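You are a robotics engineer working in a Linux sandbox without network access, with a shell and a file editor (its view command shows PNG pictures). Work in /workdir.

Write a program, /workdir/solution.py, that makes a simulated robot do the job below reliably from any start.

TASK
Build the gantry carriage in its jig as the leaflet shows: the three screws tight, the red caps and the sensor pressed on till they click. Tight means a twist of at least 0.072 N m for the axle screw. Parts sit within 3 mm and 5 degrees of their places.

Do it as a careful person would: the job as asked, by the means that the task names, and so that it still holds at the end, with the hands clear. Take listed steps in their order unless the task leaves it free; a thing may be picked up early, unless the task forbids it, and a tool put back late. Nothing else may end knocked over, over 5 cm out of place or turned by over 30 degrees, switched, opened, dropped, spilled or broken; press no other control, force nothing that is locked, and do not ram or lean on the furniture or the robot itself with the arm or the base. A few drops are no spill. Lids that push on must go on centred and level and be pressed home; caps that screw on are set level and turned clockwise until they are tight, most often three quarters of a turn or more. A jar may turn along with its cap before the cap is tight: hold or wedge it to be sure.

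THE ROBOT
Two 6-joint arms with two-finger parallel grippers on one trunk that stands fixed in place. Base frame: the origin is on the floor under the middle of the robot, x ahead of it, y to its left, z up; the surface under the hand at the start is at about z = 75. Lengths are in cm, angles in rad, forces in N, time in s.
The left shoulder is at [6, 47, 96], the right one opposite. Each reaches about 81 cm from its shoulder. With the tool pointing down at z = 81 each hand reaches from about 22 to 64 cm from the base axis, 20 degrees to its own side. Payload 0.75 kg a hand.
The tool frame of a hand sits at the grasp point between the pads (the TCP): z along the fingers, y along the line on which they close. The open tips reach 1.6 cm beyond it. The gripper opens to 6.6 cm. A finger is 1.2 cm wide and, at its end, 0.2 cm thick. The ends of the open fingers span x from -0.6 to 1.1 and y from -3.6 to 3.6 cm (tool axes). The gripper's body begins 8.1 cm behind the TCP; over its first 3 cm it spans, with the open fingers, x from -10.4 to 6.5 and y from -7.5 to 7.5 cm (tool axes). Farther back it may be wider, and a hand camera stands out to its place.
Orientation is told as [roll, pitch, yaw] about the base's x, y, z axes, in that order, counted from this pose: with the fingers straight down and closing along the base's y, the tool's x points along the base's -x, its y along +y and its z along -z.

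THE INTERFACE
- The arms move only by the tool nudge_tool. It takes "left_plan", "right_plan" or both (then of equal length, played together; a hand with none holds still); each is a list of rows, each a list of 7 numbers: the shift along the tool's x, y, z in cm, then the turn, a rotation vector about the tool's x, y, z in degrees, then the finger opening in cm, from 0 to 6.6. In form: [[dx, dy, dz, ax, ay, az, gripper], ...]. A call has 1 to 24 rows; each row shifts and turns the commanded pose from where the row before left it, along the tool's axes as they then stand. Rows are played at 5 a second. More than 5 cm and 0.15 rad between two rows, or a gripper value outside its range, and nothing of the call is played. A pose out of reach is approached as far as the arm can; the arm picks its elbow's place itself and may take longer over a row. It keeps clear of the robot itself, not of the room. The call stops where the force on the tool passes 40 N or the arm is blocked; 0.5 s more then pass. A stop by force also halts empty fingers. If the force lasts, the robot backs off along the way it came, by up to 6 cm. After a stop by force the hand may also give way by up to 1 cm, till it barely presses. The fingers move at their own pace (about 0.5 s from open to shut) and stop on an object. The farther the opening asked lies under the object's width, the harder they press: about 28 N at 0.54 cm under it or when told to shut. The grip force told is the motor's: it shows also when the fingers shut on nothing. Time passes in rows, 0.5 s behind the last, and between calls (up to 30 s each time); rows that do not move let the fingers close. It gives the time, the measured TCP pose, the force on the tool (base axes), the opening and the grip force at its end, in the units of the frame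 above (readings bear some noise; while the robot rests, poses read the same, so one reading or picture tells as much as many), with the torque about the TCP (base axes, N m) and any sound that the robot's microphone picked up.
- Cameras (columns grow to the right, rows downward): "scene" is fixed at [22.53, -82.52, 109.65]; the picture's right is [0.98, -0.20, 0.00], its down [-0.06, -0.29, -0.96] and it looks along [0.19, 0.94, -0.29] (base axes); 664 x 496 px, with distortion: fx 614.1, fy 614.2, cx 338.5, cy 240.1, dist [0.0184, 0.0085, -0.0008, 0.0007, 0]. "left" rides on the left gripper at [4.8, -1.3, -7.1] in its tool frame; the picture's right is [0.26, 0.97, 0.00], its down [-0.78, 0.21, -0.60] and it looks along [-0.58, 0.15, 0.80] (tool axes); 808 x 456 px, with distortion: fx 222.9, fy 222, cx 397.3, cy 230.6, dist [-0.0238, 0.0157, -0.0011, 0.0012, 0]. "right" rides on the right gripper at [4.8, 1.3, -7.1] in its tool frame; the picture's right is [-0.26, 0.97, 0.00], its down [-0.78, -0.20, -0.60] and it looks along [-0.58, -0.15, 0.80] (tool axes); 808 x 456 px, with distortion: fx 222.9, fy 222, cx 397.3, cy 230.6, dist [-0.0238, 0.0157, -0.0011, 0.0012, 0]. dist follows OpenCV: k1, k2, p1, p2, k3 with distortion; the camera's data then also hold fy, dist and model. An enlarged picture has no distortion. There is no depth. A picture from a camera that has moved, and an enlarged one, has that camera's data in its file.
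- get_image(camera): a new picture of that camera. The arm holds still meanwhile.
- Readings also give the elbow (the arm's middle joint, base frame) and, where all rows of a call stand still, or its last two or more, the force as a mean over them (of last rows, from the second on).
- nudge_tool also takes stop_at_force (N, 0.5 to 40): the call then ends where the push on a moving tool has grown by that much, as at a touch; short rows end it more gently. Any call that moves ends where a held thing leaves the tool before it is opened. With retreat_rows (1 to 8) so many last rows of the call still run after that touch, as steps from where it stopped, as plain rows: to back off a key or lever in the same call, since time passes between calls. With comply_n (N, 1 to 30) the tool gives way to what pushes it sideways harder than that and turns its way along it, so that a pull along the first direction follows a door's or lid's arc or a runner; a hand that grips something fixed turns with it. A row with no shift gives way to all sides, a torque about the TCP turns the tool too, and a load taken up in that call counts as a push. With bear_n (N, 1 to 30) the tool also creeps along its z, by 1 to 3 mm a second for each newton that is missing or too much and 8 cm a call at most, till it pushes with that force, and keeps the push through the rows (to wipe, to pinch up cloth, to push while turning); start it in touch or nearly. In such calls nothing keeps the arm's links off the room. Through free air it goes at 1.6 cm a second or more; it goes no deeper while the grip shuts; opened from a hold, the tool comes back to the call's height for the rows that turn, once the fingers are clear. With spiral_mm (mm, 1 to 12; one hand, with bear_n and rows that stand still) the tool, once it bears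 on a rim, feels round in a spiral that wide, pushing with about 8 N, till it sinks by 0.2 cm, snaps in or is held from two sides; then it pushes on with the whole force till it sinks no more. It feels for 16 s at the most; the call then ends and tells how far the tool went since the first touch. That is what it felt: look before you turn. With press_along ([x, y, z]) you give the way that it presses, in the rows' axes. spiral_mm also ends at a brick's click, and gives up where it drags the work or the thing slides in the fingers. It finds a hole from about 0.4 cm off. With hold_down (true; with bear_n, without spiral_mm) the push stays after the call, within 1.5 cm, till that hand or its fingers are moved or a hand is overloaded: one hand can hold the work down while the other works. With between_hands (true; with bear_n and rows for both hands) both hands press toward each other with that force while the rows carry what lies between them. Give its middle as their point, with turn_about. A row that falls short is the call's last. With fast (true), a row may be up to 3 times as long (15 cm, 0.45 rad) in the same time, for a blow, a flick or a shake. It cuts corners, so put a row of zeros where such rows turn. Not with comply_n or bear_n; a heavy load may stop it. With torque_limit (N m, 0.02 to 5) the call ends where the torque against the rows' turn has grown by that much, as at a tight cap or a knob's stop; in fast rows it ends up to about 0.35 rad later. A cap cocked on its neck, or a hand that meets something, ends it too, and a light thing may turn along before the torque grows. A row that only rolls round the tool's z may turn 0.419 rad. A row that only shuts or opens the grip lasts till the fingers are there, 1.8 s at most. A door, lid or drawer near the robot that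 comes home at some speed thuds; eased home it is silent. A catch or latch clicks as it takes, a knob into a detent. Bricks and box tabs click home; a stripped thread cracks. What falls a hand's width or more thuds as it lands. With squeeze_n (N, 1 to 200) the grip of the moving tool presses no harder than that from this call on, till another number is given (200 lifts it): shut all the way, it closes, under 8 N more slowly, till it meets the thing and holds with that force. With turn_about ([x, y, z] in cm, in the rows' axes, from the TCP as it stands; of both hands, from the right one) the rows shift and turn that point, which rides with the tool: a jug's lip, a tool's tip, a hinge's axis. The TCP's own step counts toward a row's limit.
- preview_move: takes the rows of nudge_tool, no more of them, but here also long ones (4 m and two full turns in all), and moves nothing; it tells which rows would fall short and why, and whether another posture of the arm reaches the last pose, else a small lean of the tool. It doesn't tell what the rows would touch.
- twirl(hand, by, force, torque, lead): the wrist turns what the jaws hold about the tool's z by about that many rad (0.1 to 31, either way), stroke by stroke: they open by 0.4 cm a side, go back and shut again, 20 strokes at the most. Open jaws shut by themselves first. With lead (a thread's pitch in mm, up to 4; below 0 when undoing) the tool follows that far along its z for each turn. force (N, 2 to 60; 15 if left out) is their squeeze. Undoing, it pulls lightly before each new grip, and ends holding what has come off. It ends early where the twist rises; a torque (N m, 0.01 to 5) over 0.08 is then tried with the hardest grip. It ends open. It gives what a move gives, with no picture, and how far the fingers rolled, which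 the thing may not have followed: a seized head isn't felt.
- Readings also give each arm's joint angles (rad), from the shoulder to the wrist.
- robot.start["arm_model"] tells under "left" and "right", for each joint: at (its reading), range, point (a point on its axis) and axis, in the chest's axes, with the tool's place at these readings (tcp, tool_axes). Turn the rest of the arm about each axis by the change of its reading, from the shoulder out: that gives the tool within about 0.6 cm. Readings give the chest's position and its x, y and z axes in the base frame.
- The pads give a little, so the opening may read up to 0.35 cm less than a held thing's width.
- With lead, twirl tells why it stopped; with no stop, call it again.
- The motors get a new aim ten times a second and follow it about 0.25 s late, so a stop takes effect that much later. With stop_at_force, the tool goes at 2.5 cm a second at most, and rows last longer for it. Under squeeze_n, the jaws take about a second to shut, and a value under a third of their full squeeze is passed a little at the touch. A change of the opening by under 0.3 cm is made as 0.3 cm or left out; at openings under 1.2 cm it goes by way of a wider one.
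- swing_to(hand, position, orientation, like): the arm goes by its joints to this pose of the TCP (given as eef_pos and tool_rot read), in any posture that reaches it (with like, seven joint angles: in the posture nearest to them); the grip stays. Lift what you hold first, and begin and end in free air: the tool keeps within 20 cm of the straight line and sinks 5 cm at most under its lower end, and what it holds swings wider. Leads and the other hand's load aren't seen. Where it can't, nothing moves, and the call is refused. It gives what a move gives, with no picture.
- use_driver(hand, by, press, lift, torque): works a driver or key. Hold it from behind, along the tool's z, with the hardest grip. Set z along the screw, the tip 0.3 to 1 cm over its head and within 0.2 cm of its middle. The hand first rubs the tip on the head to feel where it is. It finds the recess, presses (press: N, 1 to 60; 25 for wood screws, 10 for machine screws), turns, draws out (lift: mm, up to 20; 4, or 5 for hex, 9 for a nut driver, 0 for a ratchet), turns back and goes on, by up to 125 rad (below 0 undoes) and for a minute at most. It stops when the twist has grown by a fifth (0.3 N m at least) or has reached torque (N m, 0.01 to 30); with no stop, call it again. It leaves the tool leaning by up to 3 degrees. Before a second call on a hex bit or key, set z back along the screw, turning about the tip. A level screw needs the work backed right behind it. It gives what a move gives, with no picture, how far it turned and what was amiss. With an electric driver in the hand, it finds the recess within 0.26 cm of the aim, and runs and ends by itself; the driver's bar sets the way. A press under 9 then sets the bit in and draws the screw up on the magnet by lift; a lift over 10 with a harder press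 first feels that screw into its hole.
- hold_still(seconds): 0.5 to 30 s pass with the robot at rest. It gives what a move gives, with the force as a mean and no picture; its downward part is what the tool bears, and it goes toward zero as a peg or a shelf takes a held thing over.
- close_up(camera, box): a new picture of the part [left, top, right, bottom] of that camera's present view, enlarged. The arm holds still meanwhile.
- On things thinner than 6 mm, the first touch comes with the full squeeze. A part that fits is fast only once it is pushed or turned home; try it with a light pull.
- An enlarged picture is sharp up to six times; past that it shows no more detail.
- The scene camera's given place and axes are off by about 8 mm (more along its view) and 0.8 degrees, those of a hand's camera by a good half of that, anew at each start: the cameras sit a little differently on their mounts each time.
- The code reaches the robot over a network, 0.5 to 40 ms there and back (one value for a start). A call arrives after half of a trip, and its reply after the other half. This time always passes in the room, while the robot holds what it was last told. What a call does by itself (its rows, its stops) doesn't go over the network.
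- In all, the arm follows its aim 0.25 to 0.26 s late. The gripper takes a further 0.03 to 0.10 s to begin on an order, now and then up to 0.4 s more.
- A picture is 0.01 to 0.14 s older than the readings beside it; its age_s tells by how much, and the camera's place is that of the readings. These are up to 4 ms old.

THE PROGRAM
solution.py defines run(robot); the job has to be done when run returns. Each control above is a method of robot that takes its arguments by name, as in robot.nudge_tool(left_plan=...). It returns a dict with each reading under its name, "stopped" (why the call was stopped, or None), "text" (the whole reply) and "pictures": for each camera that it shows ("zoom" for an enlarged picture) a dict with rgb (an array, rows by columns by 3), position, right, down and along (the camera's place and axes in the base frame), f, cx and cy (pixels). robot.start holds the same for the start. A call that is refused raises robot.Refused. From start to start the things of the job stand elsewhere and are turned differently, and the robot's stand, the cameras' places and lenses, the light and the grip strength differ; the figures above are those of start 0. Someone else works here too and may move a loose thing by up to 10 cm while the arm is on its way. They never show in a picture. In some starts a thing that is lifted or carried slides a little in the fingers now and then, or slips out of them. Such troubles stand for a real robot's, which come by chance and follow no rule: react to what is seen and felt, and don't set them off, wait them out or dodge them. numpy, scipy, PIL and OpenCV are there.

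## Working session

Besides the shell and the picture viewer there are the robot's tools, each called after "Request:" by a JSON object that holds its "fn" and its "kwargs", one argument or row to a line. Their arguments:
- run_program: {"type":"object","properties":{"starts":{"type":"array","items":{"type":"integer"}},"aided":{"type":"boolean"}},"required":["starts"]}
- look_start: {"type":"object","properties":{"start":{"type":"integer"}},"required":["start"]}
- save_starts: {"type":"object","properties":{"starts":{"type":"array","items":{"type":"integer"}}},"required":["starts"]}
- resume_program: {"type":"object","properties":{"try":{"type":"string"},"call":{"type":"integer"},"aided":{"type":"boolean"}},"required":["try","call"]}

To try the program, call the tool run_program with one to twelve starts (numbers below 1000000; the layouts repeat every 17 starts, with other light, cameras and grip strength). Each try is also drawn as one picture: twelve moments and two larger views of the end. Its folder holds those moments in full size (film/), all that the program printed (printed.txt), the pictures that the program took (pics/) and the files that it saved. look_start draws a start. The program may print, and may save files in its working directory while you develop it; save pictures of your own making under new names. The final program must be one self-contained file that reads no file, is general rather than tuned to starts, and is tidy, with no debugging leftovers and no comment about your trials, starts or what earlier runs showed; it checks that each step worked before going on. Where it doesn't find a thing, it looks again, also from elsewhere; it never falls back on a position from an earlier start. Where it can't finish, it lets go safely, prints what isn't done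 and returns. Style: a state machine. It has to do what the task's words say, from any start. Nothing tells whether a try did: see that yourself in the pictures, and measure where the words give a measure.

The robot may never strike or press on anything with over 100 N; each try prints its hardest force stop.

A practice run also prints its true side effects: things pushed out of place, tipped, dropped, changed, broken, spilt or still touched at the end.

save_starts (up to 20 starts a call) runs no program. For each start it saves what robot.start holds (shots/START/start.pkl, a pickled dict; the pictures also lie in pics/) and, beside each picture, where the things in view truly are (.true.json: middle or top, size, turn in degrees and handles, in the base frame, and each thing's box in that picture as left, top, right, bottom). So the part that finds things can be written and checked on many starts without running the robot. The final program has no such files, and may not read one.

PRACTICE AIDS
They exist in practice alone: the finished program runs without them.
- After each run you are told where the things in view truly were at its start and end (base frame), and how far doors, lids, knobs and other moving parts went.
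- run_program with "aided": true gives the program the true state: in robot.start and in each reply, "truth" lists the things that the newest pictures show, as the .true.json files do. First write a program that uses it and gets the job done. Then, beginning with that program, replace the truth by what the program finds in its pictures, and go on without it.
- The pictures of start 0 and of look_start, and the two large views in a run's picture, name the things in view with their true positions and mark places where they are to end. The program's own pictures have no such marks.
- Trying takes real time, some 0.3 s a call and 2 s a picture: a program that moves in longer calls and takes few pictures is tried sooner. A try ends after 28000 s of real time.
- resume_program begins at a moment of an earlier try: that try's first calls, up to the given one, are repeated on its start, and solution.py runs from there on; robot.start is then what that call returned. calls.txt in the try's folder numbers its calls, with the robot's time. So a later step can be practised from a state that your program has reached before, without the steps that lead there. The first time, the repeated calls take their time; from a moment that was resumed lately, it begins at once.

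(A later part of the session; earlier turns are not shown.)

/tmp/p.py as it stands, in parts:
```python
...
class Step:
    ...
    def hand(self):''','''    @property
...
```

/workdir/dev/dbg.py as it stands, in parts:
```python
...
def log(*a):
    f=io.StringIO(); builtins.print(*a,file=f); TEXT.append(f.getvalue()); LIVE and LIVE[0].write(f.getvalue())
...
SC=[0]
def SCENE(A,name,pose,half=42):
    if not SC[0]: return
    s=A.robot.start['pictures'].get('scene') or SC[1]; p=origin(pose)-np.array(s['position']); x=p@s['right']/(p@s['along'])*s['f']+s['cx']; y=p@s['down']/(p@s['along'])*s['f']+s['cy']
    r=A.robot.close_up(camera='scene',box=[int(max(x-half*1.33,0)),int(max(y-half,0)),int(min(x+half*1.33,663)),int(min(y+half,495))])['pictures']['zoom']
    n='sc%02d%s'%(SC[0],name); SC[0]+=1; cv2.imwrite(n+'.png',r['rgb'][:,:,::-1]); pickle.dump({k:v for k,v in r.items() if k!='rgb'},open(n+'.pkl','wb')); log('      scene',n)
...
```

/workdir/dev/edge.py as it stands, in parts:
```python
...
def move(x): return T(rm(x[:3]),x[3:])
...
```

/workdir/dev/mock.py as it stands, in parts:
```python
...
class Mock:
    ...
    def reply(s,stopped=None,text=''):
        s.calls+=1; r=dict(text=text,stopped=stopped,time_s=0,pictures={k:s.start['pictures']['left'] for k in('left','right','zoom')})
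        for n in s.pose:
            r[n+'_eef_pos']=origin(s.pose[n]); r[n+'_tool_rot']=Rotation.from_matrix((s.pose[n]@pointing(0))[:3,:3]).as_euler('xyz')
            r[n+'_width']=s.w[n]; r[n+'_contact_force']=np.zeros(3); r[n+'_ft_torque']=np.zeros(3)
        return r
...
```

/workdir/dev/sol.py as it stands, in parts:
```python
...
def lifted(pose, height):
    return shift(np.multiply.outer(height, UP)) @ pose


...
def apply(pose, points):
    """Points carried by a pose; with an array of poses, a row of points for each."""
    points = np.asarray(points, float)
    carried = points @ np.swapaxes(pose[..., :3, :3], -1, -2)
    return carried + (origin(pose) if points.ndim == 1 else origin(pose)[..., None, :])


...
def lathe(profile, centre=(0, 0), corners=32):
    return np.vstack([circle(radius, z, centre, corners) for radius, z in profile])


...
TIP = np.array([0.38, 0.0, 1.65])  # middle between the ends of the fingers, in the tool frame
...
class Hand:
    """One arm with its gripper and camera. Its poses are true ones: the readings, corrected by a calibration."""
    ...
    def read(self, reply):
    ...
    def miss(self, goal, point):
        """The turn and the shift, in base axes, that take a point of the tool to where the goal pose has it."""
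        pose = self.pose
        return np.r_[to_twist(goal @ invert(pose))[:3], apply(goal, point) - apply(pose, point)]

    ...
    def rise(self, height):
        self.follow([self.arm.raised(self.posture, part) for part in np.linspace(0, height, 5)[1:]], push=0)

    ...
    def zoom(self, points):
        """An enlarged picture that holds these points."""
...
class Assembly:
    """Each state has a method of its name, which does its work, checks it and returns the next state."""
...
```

```bash
cd /workdir; head -c 600 runs/070_start262/log.txt; echo; grep -n "FIT" runs/070_start262/log.txt | head -30; grep -n "FIT" runs/070_start278/log.txt | head -40; cat dev/rs
```

```text
PREPARE call 0 t 0 w 0 
      pic #0
      pic #1
      pic #2
      pic #3
      pic #4
      pic #5
      pic #6
      pic #7
      pic #8
      pic #9
      pic #10
      pic #11
      pic #12
      pic #13
    identify belt idler 0.78 0.99 [27.92 10.18 75.74] blue
      pic #14
    identify tool plate 0.93 1.00 [34.91 22.35 76.59] grey
      pic #15
    identify round spacer 0.53 -0.00 [39.53 35.26 75.54] grey
    identify guide wheel 0.92 1.00 [39.57 35.27 75.59] grey
      pic #16
      pic #17
    identify round spacer 0.50 0.00 [52.23 23.62 75.54] grey
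    identify guide wheel 0.85 0.9
94:    move left round spacer FIT  1.5 [48.54 34.83 75.04] [42.88  5.03 76.44] tilts [15, 15]
107:FIT call 154 t 166.1 w 207 
127:    move right round spacer FIT  1.8 [26.69  2.37 75.04] [42.88 -3.37 76.44] tilts [20, 20]
141:FIT call 181 t 204.3 w 256 
162:    move left hexagon spacer FIT  2.1 [52.72 12.97 75.04] [35.68  0.83 76.44] tilts [15, 15]
182:FIT call 213 t 247.8 w 311 
204:    move left guide wheel FIT  0.7 [39.66 35.27 75.04] [42.88  5.03 77.44] tilts [15, 15]
220:FIT call 244 t 289.9 w 367 
252:    move left guide wheel FIT  1.7 [52.17 23.57 75.04] [42.88 -3.37 77.44] tilts [25, 25]
265:FIT call 278 t 327.0 w 434 
286:    move right guide wheel FIT  2.8 [55.58 -8.03 75.04] [35.68  0.83 77.44] tilts [25, 25]
301:FIT call 309 t 374.0 w 502 
331:    move left round spacer FIT  1.5 [56.64 33.76 75.04] [42.88  5.03 78.54] tilts [15, 15]
346:FIT call 345 t 417.9 w 572 
366:    move left round spacer FIT  2.5 [56.13 29.02 75.04] [42.88 -3.37 78.54] tilts [25, 25]
381:FIT call 372 t 448.4 w 621 
400:    move right hexagon spacer FIT  3.8 [48.05 -4.58 75.04] [35.68  0.83 78.54] tilts [10, 10]
414:FIT call 399 t 486.6 w 680 
434:    move left tool plate FIT  1.1 [34.91 22.35 75.04] [39.28  0.83 79.54] tilts [15, 15]
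473:    move left axle screw FIT  4.8 [57.77  7.52 75.26] [42.9   5.05 79.54] tilts [28, 50]
498:FIT call 465 t 562.0 w 805 
519:    move right axle screw FIT  6.3 [ 41.04 -31.87  75.26] [42.91 -3.35 79.54] tilts [23, 55]
544:FIT call 500 t 600.6 w 888 
622:    move right axle screw FIT  3.2 [ 28.   -12.33  75.26] [42.91 -3.35 79.54] tilts [38, 40]
648:FIT call 587 t 694.6 w 1030 
128:    move left round spacer FIT  2.7 [29.92 -0.86 75.01] [48.29  0.02 76.41] tilts [25, 25]
147:FIT call 193 t 212.1 w 263 
178:    move right round spacer FIT  1.6 [ 37.95 -21.45  75.01] [48.22 -8.38 76.41] tilts [15, 15]
193:FIT call 231 t 262.6 w 329 
213:    move left hexagon spacer FIT  2.3 [49.92 37.03 75.01] [41.06 -4.13 76.41] tilts [20, 20]
229:FIT call 259 t 298.8 w 381 
250:    move left guide wheel FIT  1.7 [42.12 33.64 75.01] [48.29  0.02 77.41] tilts [25, 25]
266:FIT call 289 t 336.5 w 438 
288:    move left guide wheel FIT  4.2 [54.71 29.78 75.01] [48.22 -8.38 77.41] tilts [40, 40]
301:FIT call 316 t 370.7 w 493 
332:    move left guide wheel FIT  2.8 [62.25 15.93 75.01] [41.06 -4.13 77.41] tilts [25, 25]
348:FIT call 352 t 409.7 w 563 
370:    move right round spacer FIT  2.6 [31.05 -8.12 75.01] [48.29  0.02 78.51] tilts [30, 30]
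387:FIT call 384 t 454.9 w 633 
407:    move left round spacer FIT  5.6 [53.38  6.12 75.01] [48.22 -8.38 78.51] tilts [40, 40]
424:FIT call 414 t 492.4 w 682 
445:    move left hexagon spacer FIT  6.1 [61.15  9.16 75.01] [41.06 -4.13 78.51] tilts [40, 40]
460:FIT call 441 t 519.5 w 732 
497:    move left tool plate FIT  2.3 [36.53 17.69 75.01] [44.66 -4.15 79.51] tilts [30, 30]
594:    move left axle screw FIT  3.6 [28.17 -0.74 75.23] [48.31  0.07 79.51] tilts [33, 45]
621:FIT call 576 t 667.9 w 1013 
679:    move right axle screw FIT  3.1 [28.49  1.07 75.23] [48.28 -8.33 79.51] tilts [38, 40]
706:FIT call 642 t 744.6 w 1144 
738:    move right axle screw FIT  7.1 [ 59.82 -13.48  75.23] [41.1  -4.09 79.51] tilts [28, 50]
768:FIT call 686 t 791.6 w 1243 
827:    move left axle screw FIT  4.5 [34.97  3.62 75.23] [41.1  -4.09 79.51] tilts [23, 55]
864:    move left axle screw FIT  6.9 [35.38  3.37 75.23] [41.1  -4.09 79.51] tilts [23, 55]
897:    move left axle screw FIT  8.2 [35.59  3.74 75.23] [41.1  -4.09 79.51] tilts [48, 30]
908:    move left axle screw FIT  8.6 [35.59  3.74 75.23] [41.1  -4.09 79.51] tilts [33, 45]
919:    move left axle screw FIT  3.5 [35.29  5.43 75.23] [41.1  -4.09 79.51] tilts [33, 45]
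955:    move right axle screw FIT  5.7 [34.79  5.9  75.23] [41.1  -4.09 79.51] tilts [23, 55]
966:    move right axle screw FIT  5.1 [35.01  5.23 75.23] [41.1  -4.09 79.51] tilts [23, 55]
1001:    move left axle screw FIT  5.0 [35.44  5.14 75.23] [41.1  -4.09 79.51] tilts [48, 30]
1013:    move left axle screw FIT  3.5 [33.6   4.08 75.23] [41.1  -4.09 79.51] tilts [38, 40]
1030:    move right axle screw FIT  6.5 [34.74  5.28 75.23] [41.1  -4.09 79.51] tilts [23, 55]
1069:    move left axle screw FIT  6.1 [35.33  5.33 75.23] [41.1  -4.09 79.51] tilts [43, 35]
1081:    move right axle screw FIT  6.0 [33.46  5.56 75.23] [41.1  -4.09 79.51] tilts [23, 55]
1119:    move right axle screw FIT  9.0 [34.06  5.52 75.23] [41.1  -4.09 79.51] tilts [23, 55]
1157:    move right axle screw FIT  7.0 [34.53  5.48 75.23] [41.1  -4.09 79.51] tilts [38, 40]
1179:    move left axle screw FIT  6.0 [34.77  3.42 75.23] [41.1  -4.09 79.51] tilts [23, 55]
#!/bin/bash
# rs RUN CALL 'until-expression' 'statement run first'
cd /workdir; python3 dev/build.py
if [ "$1" = 0 ]; then R=None; else R="('$1',$2)"; fi
cat > solution.py <<EOT
import sys; sys.path.insert(0,'/workdir/dev')
from dbg import *
def pre(A): ${4:-pass}
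def run(robot): drive(robot,$R,until=lambda A:${3:-False},pre=pre)
EOT
```

```bash
cd /workdir; sed -n 519,600p runs/070_start262/log.txt | grep -v "pic #" | cut -c1-200; echo ------; sed -n 738,826p runs/070_start278/log.txt | grep -v "pic #" | cut -c1-200; sed -n 500,520p runs/070_start262/calls.txt | cut -c1-250
```

```text
    move right axle screw FIT  6.3 [ 41.04 -31.87  75.26] [42.91 -3.35 79.54] tilts [23, 55]
APPROACH call 479 t 579.9 w 865 
      way [[43.0, 6.0, 84.0], [29.0, 45.0, 103.0], [29.0, 45.0, 103.0]] 3.5
      way [[29.0, -45.0, 103.0], [40.0, -33.0, 80.0], [40.0, -33.0, 80.0]] 3.5
    edges 0.71 [ 0.77  0.55 -0.88]
    located 0.95 [ 0.46  0.48 -0.88]
      step [-1.89  1.48 -0.6 ] [ 0.38  0.87 -0.23] None [1.1 0.7 2.1]
    edges 0.63 [ 0.06 -0.23  0.21]
    located 0.93 [0.08 0.16 0.21]
PICK call 489 t 591.3 w 878 
      step [1.18 0.69 2.45] [-0.01  0.05 -0.33] None [-2.1 -0.9  3.5]
      step [1.22 0.59 2.16] [-0.11 -0.14  0.04] None [ 0.2 -0.9 -3.6]
      step [ 0.1  -0.4   0.84] [-0.26  0.29 -0.11] None [ 3.9  0.9 -1.9]
      step [-0.15 -0.11  1.77] [-0.03  0.41 -0.17] 5 [-2.8 -1.5  7.3]
      step [-0.54 -0.17 -2.34] [-0.27  0.76 -0.42] 5 [-12.5  -8.4  24.4]
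    felt -0.03 [-0.54 -0.17  0.27]
      step [-0.72 -0.21  0.6 ] [-0.41  0.77  0.11] 0 [ 2.2  0.  -4.4]
      step [-1.18 -1.3  -0.66] [-0.21  0.37 -0.12] 1.0000067341170555 [-7.6 -4.2  7.5]
    gripped 0.78 [-1.96 -2.41  0.86]
    held 0.85 [ 0.29 -0.22 -0.89] [2.1  1.59 0.48]
FIT call 500 t 600.6 w 888 
      way [[40.0, -26.0, 82.0], [38.0, -10.0, 83.0], [43.0, -5.0, 83.0]] 3.5
    held 0.97 [-0.22 -0.02  1.25] [-1.78 -0.53  0.4 ]
    unmoved 0.32
    support 0.95 [0.73 0.05 1.04] [ 0.03 -0.07 -0.2 ]
      step [ 2.1  -1.66  0.89] [ 0.25  0.22 -0.22] None [-5.9 -3.3  3.7]
      step [0.88 0.49 0.25] [ 0.03  0.12 -0.43] None [-1.  -0.1 -0.7]
      wobble [-0.38 -0.07 -0.28] [-0.26 -0.02  0.22] [-5.5 -5.   6.2]
      wobble [-0.56 -1.08 -3.46] [-0.59  0.27 -0.06] [-5.4 -4.8  7.9]
    attempts 1 stays above 1.4594567606731346
INSPECT call 511 t 619.5 w 948 
    support 0.94 [0.12 0.26 1.03] [ 0.12 -0.07 -0.34]
    head 0.46 [ 0.07 -0.   -0.46]
LOOK_AGAIN call 514 t 620.2 w 951 
      way [[43.0, 2.0, 89.0], [45.0, -3.0, 86.0], [45.0, -3.0, 86.0]] 3.5
INSPECT call 517 t 627.6 w 956 
    support 0.94 [-0.07 -0.58  0.43] [ 0.15  0.02 -0.37]
    head 0.39 [-0.07 -0.07 -0.08]
LOOK_AGAIN call 520 t 628.4 w 959 
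      way [[45.0, -3.0, 86.0], [41.0, -8.0, 86.0], [41.0, -8.0, 86.0]] 3.5
INSPECT call 522 t 633.2 w 962 
    support 0.97 [-0.19 -0.04  0.05] [ 0.05 -0.28 -0.35]
    head 0.35 [-0.08  0.07 -0.26]
LOOK_AGAIN call 525 t 633.9 w 965 
      way [[41.0, -8.0, 87.0], [40.0, -3.0, 86.0], [40.0, -3.0, 86.0]] 3.5
INSPECT call 528 t 641.5 w 970 
    support 0.93 [ 0.7  -0.6   0.68] [ 0.06 -0.07 -0.49]
    head 0.42 [ 0.    0.   -0.36]
LOOK_AGAIN call 531 t 642.3 w 973 
axle screw in the rear right post: the axle screw is not in its place
RECOVER call 531 t 642.3 w 973 
NEXT_STEP call 536 t 646.4 w 977 
PLAN call 536 t 646.4 w 977 axle screw in the rear right post
    move right axle screw RELAY  9.5 [ 29.33 -10.72  75.26] [ 28.11 -12.18  75.26] tilts [7, 7]
APPROACH call 536 t 646.4 w 979 
      way [[40.0, -3.0, 90.0], [34.0, -6.0, 85.0], [29.0, -11.0, 80.0]] 3.5
    edges 0.55 [ 0.13 -0.12  0.14]
    located 0.98 [-1.6   0.07  0.  ]
      step [-0.75 -1.67 -2.91] [ 0.22  0.25 -0.21] None [0.5 0.6 1.7]
    edges 0.68 [-0.14  0.08  0.2 ]
    located 0.97 [ 0.03 -0.17  0.2 ]
PICK call 543 t 656.1 w 990 
      step [-1.05 -1.76 -3.85] [0.31 0.41 0.09] None [-0.5  0.3  1.8]
------
    move right axle screw FIT  7.1 [ 59.82 -13.48  75.23] [41.1  -4.09 79.51] tilts [28, 50]
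APPROACH call 661 t 773.1 w 1224 
      way [[60.0, -13.0, 80.0], [58.0, -13.0, 80.0], [58.0, -13.0, 80.0]] 3.5
    edges 0.60 [ 1.22 -1.31 -1.95]
    located 0.96 [-0.4  0.   0. ]
      step [-1.71 -3.33 -3.69] [-0.64  0.78 -0.27] None [5.7 3.8 0.7]
      step [-1.99 -1.57 -3.08] [-0.28  0.92 -0.16] None [-0.6 -0.6  0.4]
      step [-1.2  -0.68 -2.71] [-0.03  0.86  0.09] None [4.2 3.2 0.4]
    edges 0.60 [ 0.73 -0.92 -0.92]
    located 0.94 [ 1.31 -1.02 -0.92]
PICK call 670 t 779.4 w 1231 
      step [ 1.08 -3.   -1.06] [-0.83  0.9  -0.62] None [1.3 1.4 1.6]
      step [1.44 0.3  3.74] [ 0.12 -0.04 -0.  ] None [-12.3 -10.3   2.3]
      step [-0.93 -0.02  0.93] [ 0.24  0.36 -0.32] None [ 5.5  4.5 -1.7]
      step [ 1.76 -0.4   2.52] [-0.16 -0.34  0.07] 5 [-2.9 -1.9  7.2]
      step [ 1.52 -0.57 -2.47] [ 0.04 -0.19  0.01] 5 [-7.6 -4.6 11. ]
    felt -0.10 [ 1.52 -0.57  0.98]
      step [-4.2  -0.53 -7.27] [-0.16  0.59 -0.03] 0 [-12.7  -9.9   2.1]
      step [-1.84 -1.5  -4.28] [-0.5  -0.01  0.2 ] 0 [2.8 3.  1.6]
      step [-1.71  1.26 -1.01] [0.17 0.27 0.23] 0 [10.9  9.7  4.1]
      step [-1.09 -2.31 -4.6 ] [-0.35 -0.54 -0.11] 0 [-10.2  -8.8   0.2]
      step [-0.84 -2.04 -2.59] [-0.38 -0.01  0.05] 1.0003533721022289 [2.7 2.  2.1]
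      step [ 0.35 -0.83 -0.48] [-0.18 -0.2  -0.02] 5 [-6.9 -5.3  5.4]
      step [ 0.03 -1.14 -2.43] [-0.17 -0.07  0.01] 5 [1.6 3.  8. ]
    gripped 0.78 [-0.96 -1.87  1.78]
    held 0.85 [ 0.2  -1.79 -0.77] [ 2.11 -3.16  7.36]
FIT call 686 t 791.6 w 1243 
      way [[54.0, -8.0, 85.0], [47.0, -4.0, 88.0], [40.0, -4.0, 83.0]] 3.5
    held 0.98 [ 0.35  0.19 -0.66] [ 0.07  0.19 -0.49]
    unmoved 0.96
    support 0.92 [-1.   -1.21 -0.33] [ 0.33 -0.3  -0.25]
      step [0.45 1.72 2.82] [ 0.12 -0.47 -0.13] None [-4.1 -6.2  4.4]
      step [ 0.03 -0.89  0.1 ] [ 0.11 -0.73 -0.08] None [-2.1 -4.6 -1.5]
      wobble [-0.87 -0.01  0.03] [-0.16 -0.1   0.47] [-1.6 -1.4  4.8]
      wobble [-1.03  0.01 -3.26] [-0.2   0.29  0.24] [-1.8 -2.7  5. ]
    attempts 1 stays above 1.2607935003262583
INSPECT call 697 t 811.8 w 1304 
    support 0.90 [-1.52 -1.57 -0.34] [ 0.36 -0.27  0.09]
    head 0.13 [-0.05 -0.08 -0.36]
LOOK_AGAIN call 700 t 812.6 w 1306 
      way [[40.0, -4.0, 88.0], [43.0, -4.0, 89.0], [43.0, -4.0, 86.0]] 3.5
INSPECT call 702 t 818.9 w 1311 
    support 0.90 [-2.01 -1.64 -0.32] [ 0.04  0.2  -0.15]
    head 0.14 [-0.02 -0.04 -0.13]
LOOK_AGAIN call 705 t 819.6 w 1313 
      way [[42.0, -4.0, 88.0], [40.0, -8.0, 86.0], [40.0, -8.0, 86.0]] 3.5
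INSPECT call 707 t 824.5 w 1317 
    support 0.86 [-1.69 -0.75 -0.61] [ 0.08 -0.43 -0.1 ]
    head 0.32 [-0.04  0.06 -0.72]
LOOK_AGAIN call 710 t 825.2 w 1319 
      way [[40.0, -8.0, 86.0], [39.0, -4.0, 86.0], [39.0, -4.0, 86.0]] 3.5
INSPECT call 713 t 832.8 w 1325 
    support 0.93 [-1.32 -1.59 -0.11] [ 0.01  0.3  -0.12]
    head 0.14 [-0.03 -0.   -0.39]
LOOK_AGAIN call 716 t 833.5 w 1328 
axle screw in the front post: the axle screw is not in its place
RECOVER call 716 t 833.5 w 1328 
    identify round spacer 0.16 0.48 [33.84  3.81 75.51] grey
    identify axle screw 0.82 0.99 [34.18  4.7  75.4 ] grey
NEXT_STEP call 722 t 837.4 w 1333 
PLAN call 722 t 837.4 w 1333 axle screw in the front post
    move left axle screw RELAY  9.3 [33.82  5.39 75.23] [28.11  0.68 75.23] tilts [3, 3]
APPROACH call 722 t 837.4 w 1336 
      way [[39.0, -4.0, 90.0], [29.0, -45.0, 103.0], [29.0, -45.0, 103.0]] 3.5
      way [[29.0, 45.0, 103.0], [35.0, 4.0, 80.0], [35.0, 4.0, 80.0]] 3.5
    edges 0.34 [-0.1   0.24 -1.  ]
    located 0.58 [9.01 0.9  0.  ]
    edges 0.37 [ 1.87 -0.99 -5.36]
    lies otherwise 0.66 0.58
NEXT_STEP call 728 t 851.2 w 1347 
PLAN call 728 t 851.2 w 1347 axle screw in the front post
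500 600.6 s close_up
501 606.9 s nudge_tool
502 607.9 s nudge_tool
503 608.6 s nudge_tool
504 608.6 s close_up
505 609.5 s get_image
506 610.5 s nudge_tool
507 611.3 s nudge_tool
508 614.2 s nudge_tool
509 617.2 s nudge_tool
510 618.1 s nudge_tool
511 619.5 s nudge_tool
512 620.2 s nudge_tool
513 620.2 s get_image
514 620.4 s close_up
515 626.2 s nudge_tool
516 626.9 s nudge_tool
517 627.6 s nudge_tool
518 628.4 s nudge_tool
519 628.4 s get_image
520 628.5 s close_up
```

```bash
cd /workdir; grep -v "pic #" runs/071_start262/log.txt | head -30 | cut -c1-220; sed -n 500,535p runs/071_start262/calls.txt | cut -c1-200; cat dev/dbg.py
```

```text
FIT call 500 t 0 w 648 
      way [[40.0, -26.0, 82.0], [38.0, -10.0, 83.0], [43.0, -5.0, 83.0]] 3.5
    held 0.97 [-0.19 -0.04  1.27] [ 1.06 -0.33 -1.63]
    unmoved 0.30
    support 0.95 [0.57 0.12 0.98] [ 0.06 -0.05 -0.11]
      step [0.69 0.25 2.56] [ 0.15 -0.11 -0.56] None [1.7 0.4 3.7]
      step [-1.89  0.22 -2.41] [-0.12  0.43 -0.05] None [ 4.4  4.  -5. ]
      step [ 0.46 -0.14 -0.85] [0.55 0.   0.06] None [ 3.3  2.3 -2.3]
    after settle opening 0.78
      scene sc01set
      wobble [ 0.54 -0.41 -0.08] [-0.22 -0.06 -0.19] [-5.8 -3.6  4.3]
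    after wobble_towards opening 0.78
      scene sc02wob
      wobble [-0.69 -1.54 -3.57] [-0.57  0.01 -0.05] [-1.5 -3.4  5.9]
    after wobble_towards opening 0.78
      scene sc03wob
    attempts 1 stays above 1.569886297210843
      !! 517 stopped in row 1 (right hand): the force on the tool passed its limit  []
axle screw in the rear right post: the right arm was stopped: stopped in row 1 (right hand): the force on the tool passed its limit at 40 N (the readings are from after the stop); the commanded pose is now the measured o
RECOVER call 518 t 619.1 w 716 
    after rise opening 1.78
      scene sc04ris
SET_DOWN call 521 t 620.5 w 726 
      way [[38.0, -10.0, 85.0], [40.0, -26.0, 82.0], [40.0, -33.0, 80.0]] 3.5
      step [ 0.73  2.03 -1.11] [ 0.55 -0.26 -0.49] 0 [-1.4 -0.1  2.3]
      step [1.33 0.73 1.77] [ 0.08 -0.57 -0.04] 5 [ 1.2 -0.4  2.5]
      step [2.48 0.87 1.97] [ 0.1  -0.69 -0.07] 5 [ 0.3 -0.4  4.3]
      step [ 2.93  1.27 -0.03] [ 0.03 -0.57  0.06] 5 [-7.8 -5.1 14.3]
      step [ 2.61  1.4  -2.44] [-0.28 -0.21  0.36] 5 [-13.5  -7.6  22.6]
    after set_fingers opening 1.78
500 600.6 s close_up
501 606.4 s nudge_tool
502 607.3 s nudge_tool
503 608.0 s nudge_tool
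504 608.1 s close_up
505 608.8 s get_image
506 609.9 s nudge_tool
507 610.6 s nudge_tool
508 611.4 s nudge_tool
509 611.4 s close_up
510 611.4 s close_up
511 614.4 s nudge_tool
512 614.5 s close_up
513 614.5 s close_up
514 617.5 s nudge_tool
515 617.5 s close_up
516 617.6 s close_up
517 618.4 s nudge_tool
518 619.1 s swing_to
519 620.5 s nudge_tool
520 620.5 s close_up
521 620.5 s close_up
522 626.2 s nudge_tool
523 627.1 s nudge_tool
524 627.9 s nudge_tool
525 628.8 s nudge_tool
526 629.7 s nudge_tool
527 630.7 s nudge_tool
528 631.6 s nudge_tool
529 632.8 s nudge_tool
530 633.5 s nudge_tool
531 634.2 s nudge_tool
532 634.2 s close_up
533 634.3 s close_up
534 635.9 s nudge_tool
535 635.9 s close_up
# development helpers (not part of the final program)
import os,sys,pickle,time,io,copy,traceback,zlib,builtins; sys.path.insert(0,'/workdir/dev')
import sol
from sol import *
np.set_printoptions(precision=2,suppress=True,linewidth=220)
LOG=[]; TEXT=[]; LIVE=[]; T0=time.time()
def log(*a):
    f=io.StringIO(); builtins.print(*a,file=f); TEXT.append(f.getvalue()); LIVE and LIVE[0].write(f.getvalue())
sol.print=log
_init=Picture.__init__
def init(self,hand,data):
    _init(self,hand,data)
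    if data is not hand.lens:
        d=dict(data); os.makedirs('img',exist_ok=True); cv2.imwrite('img/%d.jpg'%len(LOG),d['rgb'],[cv2.IMWRITE_JPEG_QUALITY,98,cv2.IMWRITE_JPEG_SAMPLING_FACTOR,cv2.IMWRITE_JPEG_SAMPLING_FACTOR_444]); d['rgb']=None
        self.index=len(LOG); LOG.append(dict(hand=hand.name,joints=hand.joints,opening=hand.opening,data=d,cal=hand.calibration,fits=[],time=hand.reply['time_s']))
        log('      pic #%d'%self.index)
Picture.__init__=init
NAMES={id(s):k.name for k in (*KINDS,DRIVER) for s in (k.shape,k.close_shape)}; NAMES[id(JIG)]='jig'
def note(self,name,m):
    if hasattr(self,'index'): LOG[self.index]['fits'].append((name,m.pose,m.score))
    return m
_match=Picture.match; _ms=ScrewFinder.best_match
Picture.match=lambda self,shape,*a,**k: note(self,NAMES.get(id(shape),'fingers'),_match(self,shape,*a,**k))
ScrewFinder.best_match=lambda self,*a,**k: note(self.picture,'axle screw',_ms(self,*a,**k))
FR=[]; WALL=[]; TRUTH=[]; LIMIT=[900]
_learn=Friction.learn; _follow=Hand.follow
def follow(self,postures,push=None,stride=3.5):
    before=self.joints; aim0=self.aim; _follow(self,postures,push,stride)
    FR.append(dict(hand=self.name,before=before,aim0=aim0,after=self.joints,aim=self.aim,push=push,want=postures[-1]-self.correction(self.joints),prev=postures[-2]-self.correction(self.joints) if len(postures)>1 else before,load=self.arm.load(self.joints),time=self.reply['time_s'],force=self.force))
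Hand.follow=follow
SC=[0]
def SCENE(A,name,pose,half=42):
    if not SC[0]: return
    s=A.robot.start['pictures'].get('scene') or SC[1]; p=origin(pose)-np.array(s['position']); x=p@s['right']/(p@s['along'])*s['f']+s['cx']; y=p@s['down']/(p@s['along'])*s['f']+s['cy']
    r=A.robot.close_up(camera='scene',box=[int(max(x-half*1.33,0)),int(max(y-half,0)),int(min(x+half*1.33,663)),int(min(y+half,495))])['pictures']['zoom']
    n='sc%02d%s'%(SC[0],name); SC[0]+=1; cv2.imwrite(n+'.png',r['rgb'][:,:,::-1]); pickle.dump({k:v for k,v in r.items() if k!='rgb'},open(n+'.pkl','wb')); log('      scene',n)
sol.SCENE=SCENE
class Proxy:
    def __init__(s,robot,calls=0): s.robot=robot; s.calls=calls; s.start=robot.start; s.Refused=robot.Refused; s.time=0
    def __getattr__(s,name):
        def f(**k):
            if time.time()-T0>LIMIT[0]: raise RuntimeError('watchdog')
            s.calls+=1; t0=time.time(); r=getattr(s.robot,name)(**k); WALL.append((s.calls,name,r.get('time_s',s.time)-s.time,time.time()-t0)); s.time=r.get('time_s',s.time)
            if r.get('truth') and r.get('pictures'): t=r['truth']; TRUTH.append((len(LOG),s.calls,t['things'] if isinstance(t,dict) else t))
            odd=[l for l in r['text'].splitlines() if not l.startswith(('time_s','left_','right_','chest ','left joints','right joints','stops so far','stopped in'))] if name in('nudge_tool','swing_to','hold_still') else []
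            if odd or r['stopped']: log('      !!',s.calls,(r['stopped'] or '')[:70],odd)
            return r
        return f
class P(pickle.Pickler):
    def persistent_id(s,o):
        if isinstance(o,Proxy): return 'robot'
        if isinstance(o,Kind): return 'K'+o.name
        if isinstance(o,Shape) and o in dict(JIG_FITTINGS): return 'F%d'%list(dict(JIG_FITTINGS)).index(o)
        if isinstance(o,State): return 'S'+o.name
class U(pickle.Unpickler):
    def persistent_load(s,i): return s.proxy if i=='robot' else JIG_FITTINGS[int(i[1])][0] if i[0]=='F' else State.__members__.get(i[1:],State.HOOK) if i[0]=='S' else next(k for k in (*KINDS,DRIVER) if k.name==i[1:])
def dump(A):
    for h in A.hands: h.reply={k:v for k,v in h.reply.items() if k!='pictures'}; h.lens['rgb']=np.zeros_like(h.lens['rgb'])
    c=A.bench.carving; cells=c.cells; c.cells=None
    f=io.BytesIO(); P(f).dump(A); c.cells=cells; return zlib.compress(f.getvalue(),1)
def load(run,call,proxy=None):
    u=U(io.BytesIO(zlib.decompress(pickle.load(open(f'/workdir/runs/{run}/marks.pkl','rb'))[call]))); u.proxy=proxy; A=u.load()
    A.bench.carving.cells=Carving(A.bench.level).cells
    S={x.name:x for x in leaflet()}; A.steps=list(S.values())[list(S).index(A.steps[0].name):] if A.steps else []; A.step=A.step and S[A.step.name]
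    class R0: start=pickle.load(open(f'/workdir/runs/{run}/data.pkl','rb'))['start']
    F=Assembly(R0)
    if 'hand' not in vars(A) and A.move: A.hand,A.part=A.move.hand,A.move.part
    for h in A.hands:
        if h.friction.state.shape!=Friction().state.shape: h.friction=Friction()
    for new,old in ((F,A),*zip(F.hands,A.hands)):
        for k,v in vars(new).items():
            if not hasattr(old,k): setattr(old,k,v)
    return A
def drive(robot,resume=None,until=lambda A:False,extra=None,pre=None):
    LIVE.append(open('log.txt','w',buffering=1))
    R=Proxy(robot,resume[-1] if resume else 0); marks={}; A=load(*resume[:2],R) if resume else Assembly(R)
    if resume and len(resume)>2:
        for h in A.hands: h.read(robot.start); h.aim=h.resting_aim()
    if resume:
        for h in A.hands: h.reply['time_s']=0
    SC.append(pickle.load(open(f'/workdir/runs/{resume[0]}/data.pkl','rb'))['start']['pictures']['scene'] if resume else None); robot.start.setdefault('pictures',{})
    if pre: pre(A)
    try:
        while A.state is not State.DONE and not until(A):
            if A.bench: marks[R.calls]=dump(A)
            log(A.state.name,'call',R.calls,'t',R.time,'w',round(time.time()-T0),A.step.name if A.step and A.state.name in('PLAN','TAKE_STANCE','AIM_DRIVER') else '')
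            A.advance()
        if extra: marks[R.calls]=dump(A); log('EXTRA call',R.calls); extra(A)
    except Trouble as e: log('TROUBLE',e)
    except Exception: log(traceback.format_exc()[-900:])
    finally:
        pickle.dump(marks,open('marks.pkl','wb')); pickle.dump(FR,open('fr.pkl','wb')); pickle.dump(WALL,open('wall.pkl','wb'))
        start=dict(robot.start)
        if resume: start=pickle.load(open(f'/workdir/runs/{resume[0]}/data.pkl','rb'))['start']
        pickle.dump(dict(pics=LOG,start=start,truth=TRUTH,**(dict(parts=[(p.kind.name,p.pose) for p in A.bench.parts],jig=A.bench.jig,heights=A.bench.carving.heights(A.bench.things())) if A.bench else dict(jig=None))),open('data.pkl','wb'))
        print('left',len(A.steps),A.state.name,'calls',R.calls,'cpu',round(time.process_time()),'wall',round(time.time()-T0),'recov',sum(t.startswith('RECOVER') for t in TEXT),'|',TEXT[-1].strip()[-150:])
def watch(A,names=('wobble_towards','set_fingers','rise','settle')):
    SC[0]=1
    for n in names:
        def wrap(f,n=n):
            def g(self,*a,**k):
                r=f(self,*a,**k); p=apply(self.pose,TIP); log('    after',n,'opening',self.opening)
                self.zoom(p+lathe([(1.5,-2),(1.5,1)])); SCENE(A,n[:3],shift(p),half=30); return r
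            return g
        setattr(Hand,n,wrap(getattr(Hand,n)))
```

```bash
cd /workdir; cat > dev/t93.py <<'E'
import glob,re,collections
rows=[]
for f in sorted(glob.glob('runs/0[567]*_start*/log.txt')):
    L=open(f).read().splitlines(); mv=None
    for i,l in enumerate(L):
        if l.startswith('    move '): mv=l
        if l.startswith('    attempts') and mv and 'screw' in mv:
            tilt=int(re.findall(r'\d+',mv)[-1]); ab=float(l.split()[-1]); n=int(l.split()[1])
            nxt=[x for x in L[i+1:i+9]]
            h=[x for x in nxt if x.startswith('    head')]
            w=[x for x in L[i-4:i] if 'wobble' in x][-1]
            stop=any('!!' in x and 'force' in x for x in nxt)
            rows.append((f.split('/')[1],mv.split()[1],tilt,n,round(ab,1),h[0][9:] if h else None,stop,w[13:]))
print(len(rows))
by=collections.defaultdict(list)
for r in rows: by[r[2]].append(r)
for t in sorted(by):
    g=by[t]; print(t,len(g),'above %.1f'%(sum(r[4] for r in g)/len(g)),'bad',sum(r[5] is None or float(r[5].split()[0])<0.55 for r in g))
for r in rows:
    if r[5] is None or float(r[5].split()[0])<0.55 or r[6]: print(r)
E
python3 dev/t93.py | cut -c1-220
```

```text
222
25 1 above -0.3 bad 1
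30 13 above -0.3 bad 4
35 26 above -0.2 bad 7
40 35 above -0.1 bad 9
45 56 above -0.2 bad 12
50 43 above -0.2 bad 15
55 48 above -0.1 bad 12
('053_start137', 'right', 50, 1, -1.1, None, False, '[ 0.64 -0.27 -0.86] [0.32 0.25 0.03] [5.6 2.8 0.6]')
('053_start137', 'right', 40, 1, -0.5, None, False, '[-0.42 -0.07 -1.48] [-0.18  0.4  -0.  ] [4.9 2.2 2.6]')
('053_start137', 'right', 35, 1, -1.1, None, False, '[-0.07 -0.24 -0.89] [ 0.31 -0.09 -0.13] [0.6 6.6 1. ]')
('053_start138', 'right', 30, 1, -0.5, None, False, '[ 0.    0.95 -1.45] [-0.04  0.21  0.17] [-3.9 -5.8  5.6]')
('053_start138', 'right', 40, 1, -0.4, None, False, '[-0.4   0.27 -1.63] [-0.18  0.12  0.14] [-0.7 -0.6  1.4]')
('053_start138', 'right', 35, 1, 0.1, None, False, '[-0.01  0.04 -2.1 ] [ 0.22  0.6  -0.3 ] [-2.5 -8.4  4. ]')
('053_start139', 'left', 55, 1, -0.5, None, False, '[-0.2  -0.43 -1.54] [ 0.2  0.3 -0. ] [ 5.6 -1.3  1.1]')
('053_start139', 'right', 50, 1, -1.1, None, False, '[ 0.64 -0.68 -0.89] [ 0.12 -0.25 -0.48] [-6.3 -6.4  7.8]')
('053_start139', 'left', 45, 1, -0.4, None, False, '[ 0.77  0.41 -1.62] [ 0.46  0.22 -0.29] [-1.6  2.7  4.2]')
('053_start140', 'right', 35, 1, -0.5, None, False, '[ 0.72 -0.82 -1.46] [ 0.22 -0.54 -0.31] [1.3 2.7 2. ]')
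('053_start140', 'left', 30, 1, -0.5, None, False, '[ 0.38  0.96 -1.51] [ 0.09 -0.02 -0.4 ] [-7.6  7.9  5. ]')
('053_start140', 'left', 45, 1, -0.2, None, False, '[-0.11  0.46 -1.83] [0.24 0.36 0.71] [-0.7 -2.   3.7]')
('053_start142', 'right', 35, 1, -1.1, None, False, '[ 0.65 -0.45 -0.88] [-0.07  0.39  0.08] [-0.8  0.1  1.5]')
('053_start142', 'right', 50, 1, -1.9, None, False, '[-1.11  1.71 -0.15] [0.15 0.12 0.47] [ 2.4 -1.4  0. ]')
('053_start142', 'right', 40, 1, -1.5, None, False, '[-0.57  0.66 -0.49] [-0.41  0.27  0.21] [1.1 1.4 5.4]')
('053_start143', 'left', 50, 1, -1.0, None, False, '[ 0.55 -0.22 -1.01] [0.34 0.33 0.38] [-3.2  3.3  3.9]')
('053_start143', 'right', 55, 1, -1.6, None, False, '[-0.36 -0.98 -0.36] [0.15 0.06 0.02] [ 2.1 -0.1 -0.7]')
('053_start143', 'right', 40, 1, -0.9, None, False, '[-0.2  -0.24 -1.11] [0.43 0.35 0.71] [ -4.8 -10.6   7.7]')
('053_start144', 'left', 50, 1, -0.1, None, False, '[ 0.36 -0.73 -1.86] [-0.21 -0.13 -0.05] [-1.1  3.2  2. ]')
('053_start144', 'right', 45, 1, -0.2, None, False, '[-0.7  -0.48 -1.84] [ 0.02 -0.2  -0.11] [3.6 0.  3.1]')
('053_start144', 'right', 40, 1, -0.2, None, False, '[-0.61  0.09 -1.79] [0.19 0.09 0.29] [ 4.3  4.9 -0.4]')
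('053_start145', 'left', 50, 1, -0.4, None, False, '[-0.61 -0.25 -1.56] [0.2  0.02 0.36] [ 1.2 -1.1  3.1]')
('053_start145', 'right', 50, 1, -0.5, None, False, '[-0.85 -0.17 -1.52] [-0.24  0.82 -0.23] [3.  0.  0.3]')
('053_start145', 'right', 50, 1, 0.1, None, False, '[-1.11 -1.82 -2.09] [-0.69  0.4   0.16] [0.2 1.5 0.9]')
('053_start146', 'right', 55, 2, -1.7, None, False, '[ 0.61  0.09 -0.27] [ 0.02 -0.02 -0.01] [-1.8 -1.8  3.4]')
('053_start146', 'right', 40, 2, -0.1, None, False, '[-0.19 -0.42 -1.94] [-0.38  0.78 -0.5 ] [ 4.4 -0.2  2.6]')
('053_start149', 'right', 25, 1, -0.3, None, False, '[ 0.98 -0.56 -1.72] [-0.9   0.19  0.3 ] [-4.8 -4.9  5.9]')
('053_start149', 'right', 40, 1, -1.0, None, False, '[-0.4  -1.1  -0.96] [-0.31  0.19 -0.26] [-5.4 -3.1  3.7]')
('053_start149', 'right', 55, 1, 1.0, None, False, '[ 0.33 -0.65 -2.97] [-0.23  0.26 -0.6 ] [-2.1 -1.6  3.9]')
('053_start150', 'left', 45, 1, 0.6, None, False, '[-0.76  0.02 -2.57] [ 0.19  0.29 -0.1 ] [-2.1  3.   7. ]')
('053_start150', 'right', 45, 1, -0.7, None, False, '[-0.01 -0.77 -1.29] [ 0.02 -0.05 -0.42] [-4.5 -4.7  3.4]')
('053_start150', 'left', 45, 1, -0.2, None, False, '[ 0.87 -0.4  -1.85] [ 0.38 -0.16  0.65] [ 0.5 -5.6  0.7]')
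('053_start152', 'left', 55, 2, -0.6, None, False, '[-0.09 -0.94 -1.45] [ 0.61 -0.03 -0.46] [ 1.7 -0.2  1.3]')
('053_start152', 'right', 45, 1, -0.6, None, False, '[-0.82  0.35 -1.38] [-0.4   0.42  0.06] [2.8 0.  6.5]')
('054_start0', 'right', 30, 2, -0.7, None, False, '[ 0.    0.34 -1.29] [-0.21 -0.3  -0.22] [-1.3  1.2  2.6]')
('054_start0', 'right', 55, 1, 0.1, None, False, '[-1.15 -0.58 -2.11] [-0.15  0.25 -0.28] [-2.9 -3.3  4.9]')
('054_start0', 'right', 35, 1, -0.7, None, False, '[ 0.32  0.67 -1.3 ] [-0.04  0.42  0.65] [-1.9 -2.3  1.6]')
('054_start5', 'left', 45, 1, -0.4, None, False, '[ 0.05  0.04 -1.59] [ 0.69 -0.23 -0.17] [ 6.2 -2.   1.3]')
('054_start5', 'right', 50, 1, 0.1, None, False, '[-0.2  -0.23 -2.06] [-0.55  0.01 -0.16] [9.4 5.3 0. ]')
('054_start5', 'right', 45, 1, 0.3, None, False, '[-0.19 -0.07 -2.27] [ 0.32  0.35 -0.3 ] [-0.2  5.2  0.3]')
('060_start154', 'right', 45, 1, 1.2, None, False, '[-0.65 -0.48 -3.15] [-0.19  0.36  0.15] [ 2.6  2.8 -0.6]')
('060_start154', 'right', 40, 1, -1.3, None, False, '[ 0.52 -0.22 -0.66] [0.03 0.38 0.22] [-0.7  0.4  0.6]')
('060_start154', 'right', 35, 1, -0.1, None, False, '[ 1.45 -1.48 -1.93] [-0.5   0.29 -0.38] [1.9 9.3 3. ]')
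('060_start156', 'left', 55, 1, 0.2, None, False, '[ 0.75 -1.12 -2.24] [ 0.   -0.31  0.47] [1.7 2.3 0.7]')
('060_start156', 'right', 50, 1, 0.1, None, False, '[-0.23 -0.51 -2.11] [-0.23  0.4  -0.01] [-5.4 -5.5  7.2]')
('060_start156', 'right', 55, 1, 0.3, None, False, '[ 0.27 -1.01 -2.34] [-0.29 -0.63  0.07] [-4.1 -8.8  0.6]')
('060_start158', 'left', 45, 1, -1.0, None, False, '[ 0.11 -1.08 -0.98] [-0.27  0.05 -0.35] [ 3.3 -0.6  1.6]')
('060_start158', 'right', 55, 1, 0.7, None, False, '[-0.69 -0.01 -2.74] [ 0.03  0.39 -0.29] [-4.1 -5.7  6.4]')
('060_start158', 'right', 55, 1, 0.3, None, False, '[-0.26  0.49 -2.27] [ 0.25 -0.19  0.24] [ -6.5 -13.8   7.3]')
('060_start160', 'left', 50, 1, 0.9, None, False, '[ 0.48 -0.46 -2.93] [ 0.53 -0.09 -0.22] [ 5.  -3.  -0.6]')
('060_start160', 'right', 40, 9, 0.7, None, False, '[-3.49 13.23 -2.68] [ 1.64 -0.61  0.66] [ -7.5 -13.8  12.3]')
('060_start160', 'right', 55, 1, 1.9, None, False, '[-0.55  0.46 -3.94] [-0.99  0.35  0.51] [ -7.8 -10.8  12. ]')
('060_start162', 'left', 50, 1, -0.2, None, False, '[ 0.47 -0.15 -1.8 ] [ 0.4   0.02 -0.11] [ 3.5 -1.3  1.9]')
('060_start162', 'right', 50, 1, -0.9, None, False, '[ 0.51  0.59 -1.1 ] [ 0.28 -0.25 -0.18] [-1.3 -3.2  0.8]')
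('060_start162', 'right', 50, 1, 0.4, None, False, '[ 0.36  0.86 -2.37] [-0.12  0.38  0.18] [-1.8  5.2  2.6]')
('060_start167', 'right', 30, 1, 0.1, None, False, '[-0.32 -0.35 -2.05] [-0.24 -0.75  0.23] [2.8 4.7 2.5]')
('060_start167', 'right', 45, 1, -0.3, None, False, '[-0.68  0.41 -1.73] [-0.12  0.16 -0.5 ] [ 0.2 -3.3  4.3]')
('060_start167', 'right', 35, 1, -0.4, None, False, '[ 0.01  0.14 -1.6 ] [0.06 0.64 0.28] [-1.2 -1.7  4.8]')
('070_start262', 'right', 55, 1, 1.5, '0.46 [ 0.07 -0.   -0.46]', False, '[-0.56 -1.08 -3.46] [-0.59  0.27 -0.06] [-5.4 -4.8  7.9]')
('070_start278', 'right', 50, 1, 1.3, '0.13 [-0.05 -0.08 -0.36]', False, '[-1.03  0.01 -3.26] [-0.2   0.29  0.24] [-1.8 -2.7  5. ]')
```

```bash
cd /workdir; cat >> dev/dbg.py <<'E'
def trace_release(A):
    f=Hand.set_fingers
    def g(self,o):
        p=apply(self.pose,TIP); log('    before opening',self.opening,self.force,self.reply[self.name+'_ft_torque'])
        try: f(self,o)
        finally: log('    after opening',self.opening,self.force,'moved',10*(apply(self.pose,TIP)-p))
    Hand.set_fingers=g
E
dev/rs 070_start262 500 "A.state.name in ('STEP_DONE','RECOVER','LOOK_AGAIN')" "LIMIT[0]=1500; trace_release(A)"
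```

```text
(no output)
```

Request:
{"fn": "resume_program", "kwargs": {
  "try": "070_start262",
  "call": 500
}}

```text
start 262: the program ran to its end; ended at 622 s after 14 calls; force stops 0; side effects: none; picture: runs/072_start262/film.png
truly, at the start (base frame, cm): round spacer middle [27.1, 2.2, 75.5], turned 119.0 degrees; round spacer middle [56.4, 29.0, 75.5], turned -1.0 degrees; hexagon spacer middle [52.9, 12.8, 75.5], turned -88.0 degrees; round spacer middle [56.9, 33.7, 75.5], turned -107.0 degrees; round spacer middle [48.8, 34.8, 75.5], turned -19.0 degrees; hexagon spacer middle [48.2, -4.6, 75.5], turned 109.0 degrees; guide wheel middle [52.4, 23.4, 75.5], turned 45.0 degrees; guide wheel middle [55.8, -8.0, 75.5], turned -102.0 degrees; guide wheel middle [39.8, 35.1, 75.5], turned 111.0 degrees; tool plate middle [35.1, 22.2, 76.6], turned -98.0 degrees; belt idler middle [28.1, 10.6, 75.7], turned 122.0 degrees; belt idler middle [50.1, -10.5, 75.7], turned 78.0 degrees; axle screw middle [57.2, 7.6, 75.3], turned -50.0 degrees; axle screw middle [28.7, -11.0, 75.3], turned -27.0 degrees; axle screw middle [40.6, -32.4, 75.3], turned 95.0 degrees; idler cap middle [23.5, 3.5, 75.5], turned 110.0 degrees
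truly, at the end (base frame, cm): round spacer middle [43.1, -3.5, 76.9], turned -60.0 degrees; round spacer middle [43.0, -3.5, 79.0], turned -159.0 degrees; hexagon spacer middle [35.9, 0.8, 76.9], turned -30.0 degrees; guide wheel middle [43.0, -3.5, 77.9], turned 142.0 degrees; guide wheel middle [35.9, 0.8, 77.9], turned -108.0 degrees; guide wheel middle [43.1, 4.9, 77.9], turned -172.0 degrees; tool plate middle [39.5, 0.8, 81.1], turned -90.0 degrees; belt idler middle [28.1, 10.6, 75.7], turned 122.0 degrees; belt idler middle [50.1, -10.5, 75.7], turned 78.0 degrees; axle screw middle [43.1, 4.9, 80.2], turned -35.0 degrees; axle screw middle [28.7, -11.0, 75.3], turned -27.0 degrees; axle screw middle [43.4, -3.0, 80.3], turned -67.0 degrees; idler cap middle [23.5, 3.5, 75.5], turned 110.0 degrees; idler cap middle [36.4, -23.3, 75.5], turned 18.0 degrees; home sensor middle [52.9, -0.2, 75.8], turned -173.0 degrees; axle plate middle [39.5, 0.7, 77.7], turned -90.0 degrees
truly, parts that move: way bar (green end pushed in: it drives in; red: o slides from -5 (shut) to 5 (open) mm: 5 at the start, 5 to 5 on the way, 5 at the end; electric cross screwdriver shaft turns from 0 (shut) to 360 (open) degrees: -0 at the start, -0 to -0 on the way, -0 at the end
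left 12 LOOK_AGAIN calls 514 cpu 2 wall 88 recov 0 | head 0.26 [ 0.03 -0.04 -0.26]
```

```bash
cd /workdir; grep -v "pic #" runs/072_start262/log.txt | head -30 | cut -c1-220
```

```text
FIT call 500 t 0 w 0 
      way [[40.0, -26.0, 82.0], [38.0, -10.0, 83.0], [43.0, -5.0, 83.0]] 3.5
    held 0.96 [-0.56 -0.47  0.77] [ 0.02 -0.44  1.26]
    unmoved 0.93
    support 0.92 [ 0.34 -0.01  1.07] [ 0.01 -0.05 -0.08]
      step [-0.64 -0.14  0.24] [0.31 0.2  0.08] None [ 0.2 -0.9  3.9]
      wobble [ 0.02  0.07 -0.78] [ 0.32  0.08 -0.35] [-6.9 -4.9  5.1]
      wobble [-0.46 -0.76 -4.57] [-0.1   0.2  -0.47] [-3.3 -4.3  7.9]
      wobble [-0.69 -1.83 -4.22] [-0.34 -0.2  -0.22] [-3.7 -3.2  6.4]
    attempts 1 stays above 2.2199110192512705
    before opening 0.78 [-3.7 -3.2  6.4] [-0.1, 0.0, -0.09]
    after opening 1.78 [-3.33 -2.99  6.9 ] moved [0.67 0.15 0.28]
INSPECT call 511 t 621.1 w 86 
    support 0.94 [-0.29 -0.13  1.3 ] [ 0.39 -0.21  0.14]
    head 0.26 [ 0.03 -0.04 -0.26]
```

```bash
cd /workdir; cat >> dev/dbg.py <<'E'
def snap(A,n):
    h=A.hand; SC[0]=SC[0] or 1; p=apply(h.pose,TIP); h.zoom(apply(A.move.target,lathe([(1.5,0),(1.5,2.5)]))); SCENE(A,n,lifted(A.move.target,1),half=22)
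def trace_release2(A):
    trace_release(A); f=Assembly.let_go
    def g(self):
        snap(A,'pre'); f(self); snap(A,'open')
        for k in range(3):
            self.hand.rise(0.4); log('   rose',self.hand.force,10*self.hand.miss(A.move.target@A.move.grasp.pose,TIP)[3:]); snap(A,'up')
    Assembly.let_go=g
E
dev/rs 070_start262 500 "A.state.name in ('STEP_DONE','RECOVER','LOOK_AGAIN')" "LIMIT[0]=1500; trace_release2(A)"; cat dev/t92.py
```

```text
from off import *
R=Run(sys.argv[1]); I=eval(sys.argv[2]); S=sys.argv[3].split()
ims=[R.pic(i).data['rgb'] for i in I]+[cv2.resize(cv2.imread(f'/workdir/runs/{sys.argv[1]}/{s}.png')[:,:,::-1],(808,606))[75:531] for s in S]
mont(ims,cols=len(I),w=480)
```

Request:
{"fn": "resume_program", "kwargs": {
  "try": "070_start262",
  "call": 500
}}

```text
start 262: the program ran to its end; ended at 626 s after 16 calls; force stops 0; side effects: gc screw3 is still touched; picture: runs/073_start262/film.png
truly, at the start (base frame, cm): round spacer middle [27.1, 2.2, 75.5], turned 119.0 degrees; round spacer middle [56.4, 29.0, 75.5], turned -1.0 degrees; hexagon spacer middle [52.9, 12.8, 75.5], turned -88.0 degrees; round spacer middle [56.9, 33.7, 75.5], turned -107.0 degrees; round spacer middle [48.8, 34.8, 75.5], turned -19.0 degrees; hexagon spacer middle [48.2, -4.6, 75.5], turned 109.0 degrees; guide wheel middle [52.4, 23.4, 75.5], turned 45.0 degrees; guide wheel middle [55.8, -8.0, 75.5], turned -102.0 degrees; guide wheel middle [39.8, 35.1, 75.5], turned 111.0 degrees; tool plate middle [35.1, 22.2, 76.6], turned -98.0 degrees; belt idler middle [28.1, 10.6, 75.7], turned 122.0 degrees; belt idler middle [50.1, -10.5, 75.7], turned 78.0 degrees; axle screw middle [57.2, 7.6, 75.3], turned -50.0 degrees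; axle screw middle [28.7, -11.0, 75.3], turned -27.0 degrees; axle screw middle [40.6, -32.4, 75.3], turned 95.0 degrees; idler cap middle [23.5, 3.5, 75.5], turned 110.0 degrees
truly, at the end (base frame, cm): round spacer middle [43.2, -3.3, 76.9], turned -59.0 degrees; round spacer middle [43.1, -3.4, 79.0], turned -158.0 degrees; hexagon spacer middle [35.9, 0.8, 76.9], turned -30.0 degrees; guide wheel middle [43.1, -3.4, 77.9], turned 143.0 degrees; guide wheel middle [35.9, 0.9, 77.9], turned -107.0 degrees; guide wheel middle [43.2, 5.0, 77.9], turned -173.0 degrees; tool plate middle [39.6, 0.9, 81.0], turned -90.0 degrees; belt idler middle [28.1, 10.6, 75.7], turned 122.0 degrees; belt idler middle [50.1, -10.5, 75.7], turned 78.0 degrees; axle screw middle [43.2, 5.0, 80.3], turned 46.0 degrees; axle screw middle [28.7, -11.0, 75.3], turned -27.0 degrees; axle screw middle [43.3, -3.1, 81.7], turned -76.0 degrees; idler cap middle [23.5, 3.5, 75.5], turned 110.0 degrees; idler cap middle [36.4, -23.3, 75.5], turned 18.0 degrees; home sensor middle [52.9, -0.2, 75.8], turned -173.0 degrees; axle plate middle [39.6, 0.8, 77.7], turned -90.0 degrees
truly, parts that move: way bar (green end pushed in: it drives in; red: o slides from -5 (shut) to 5 (open) mm: 5 at the start, 5 to 5 on the way, 5 at the end; electric cross screwdriver shaft turns from 0 (shut) to 360 (open) degrees: -0 at the start, -0 to -0 on the way, -0 at the end
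left 12 RECOVER calls 516 cpu 3 wall 123 recov 0 | axle screw in the rear right post: the axle screw has turned too far in the fingers
```

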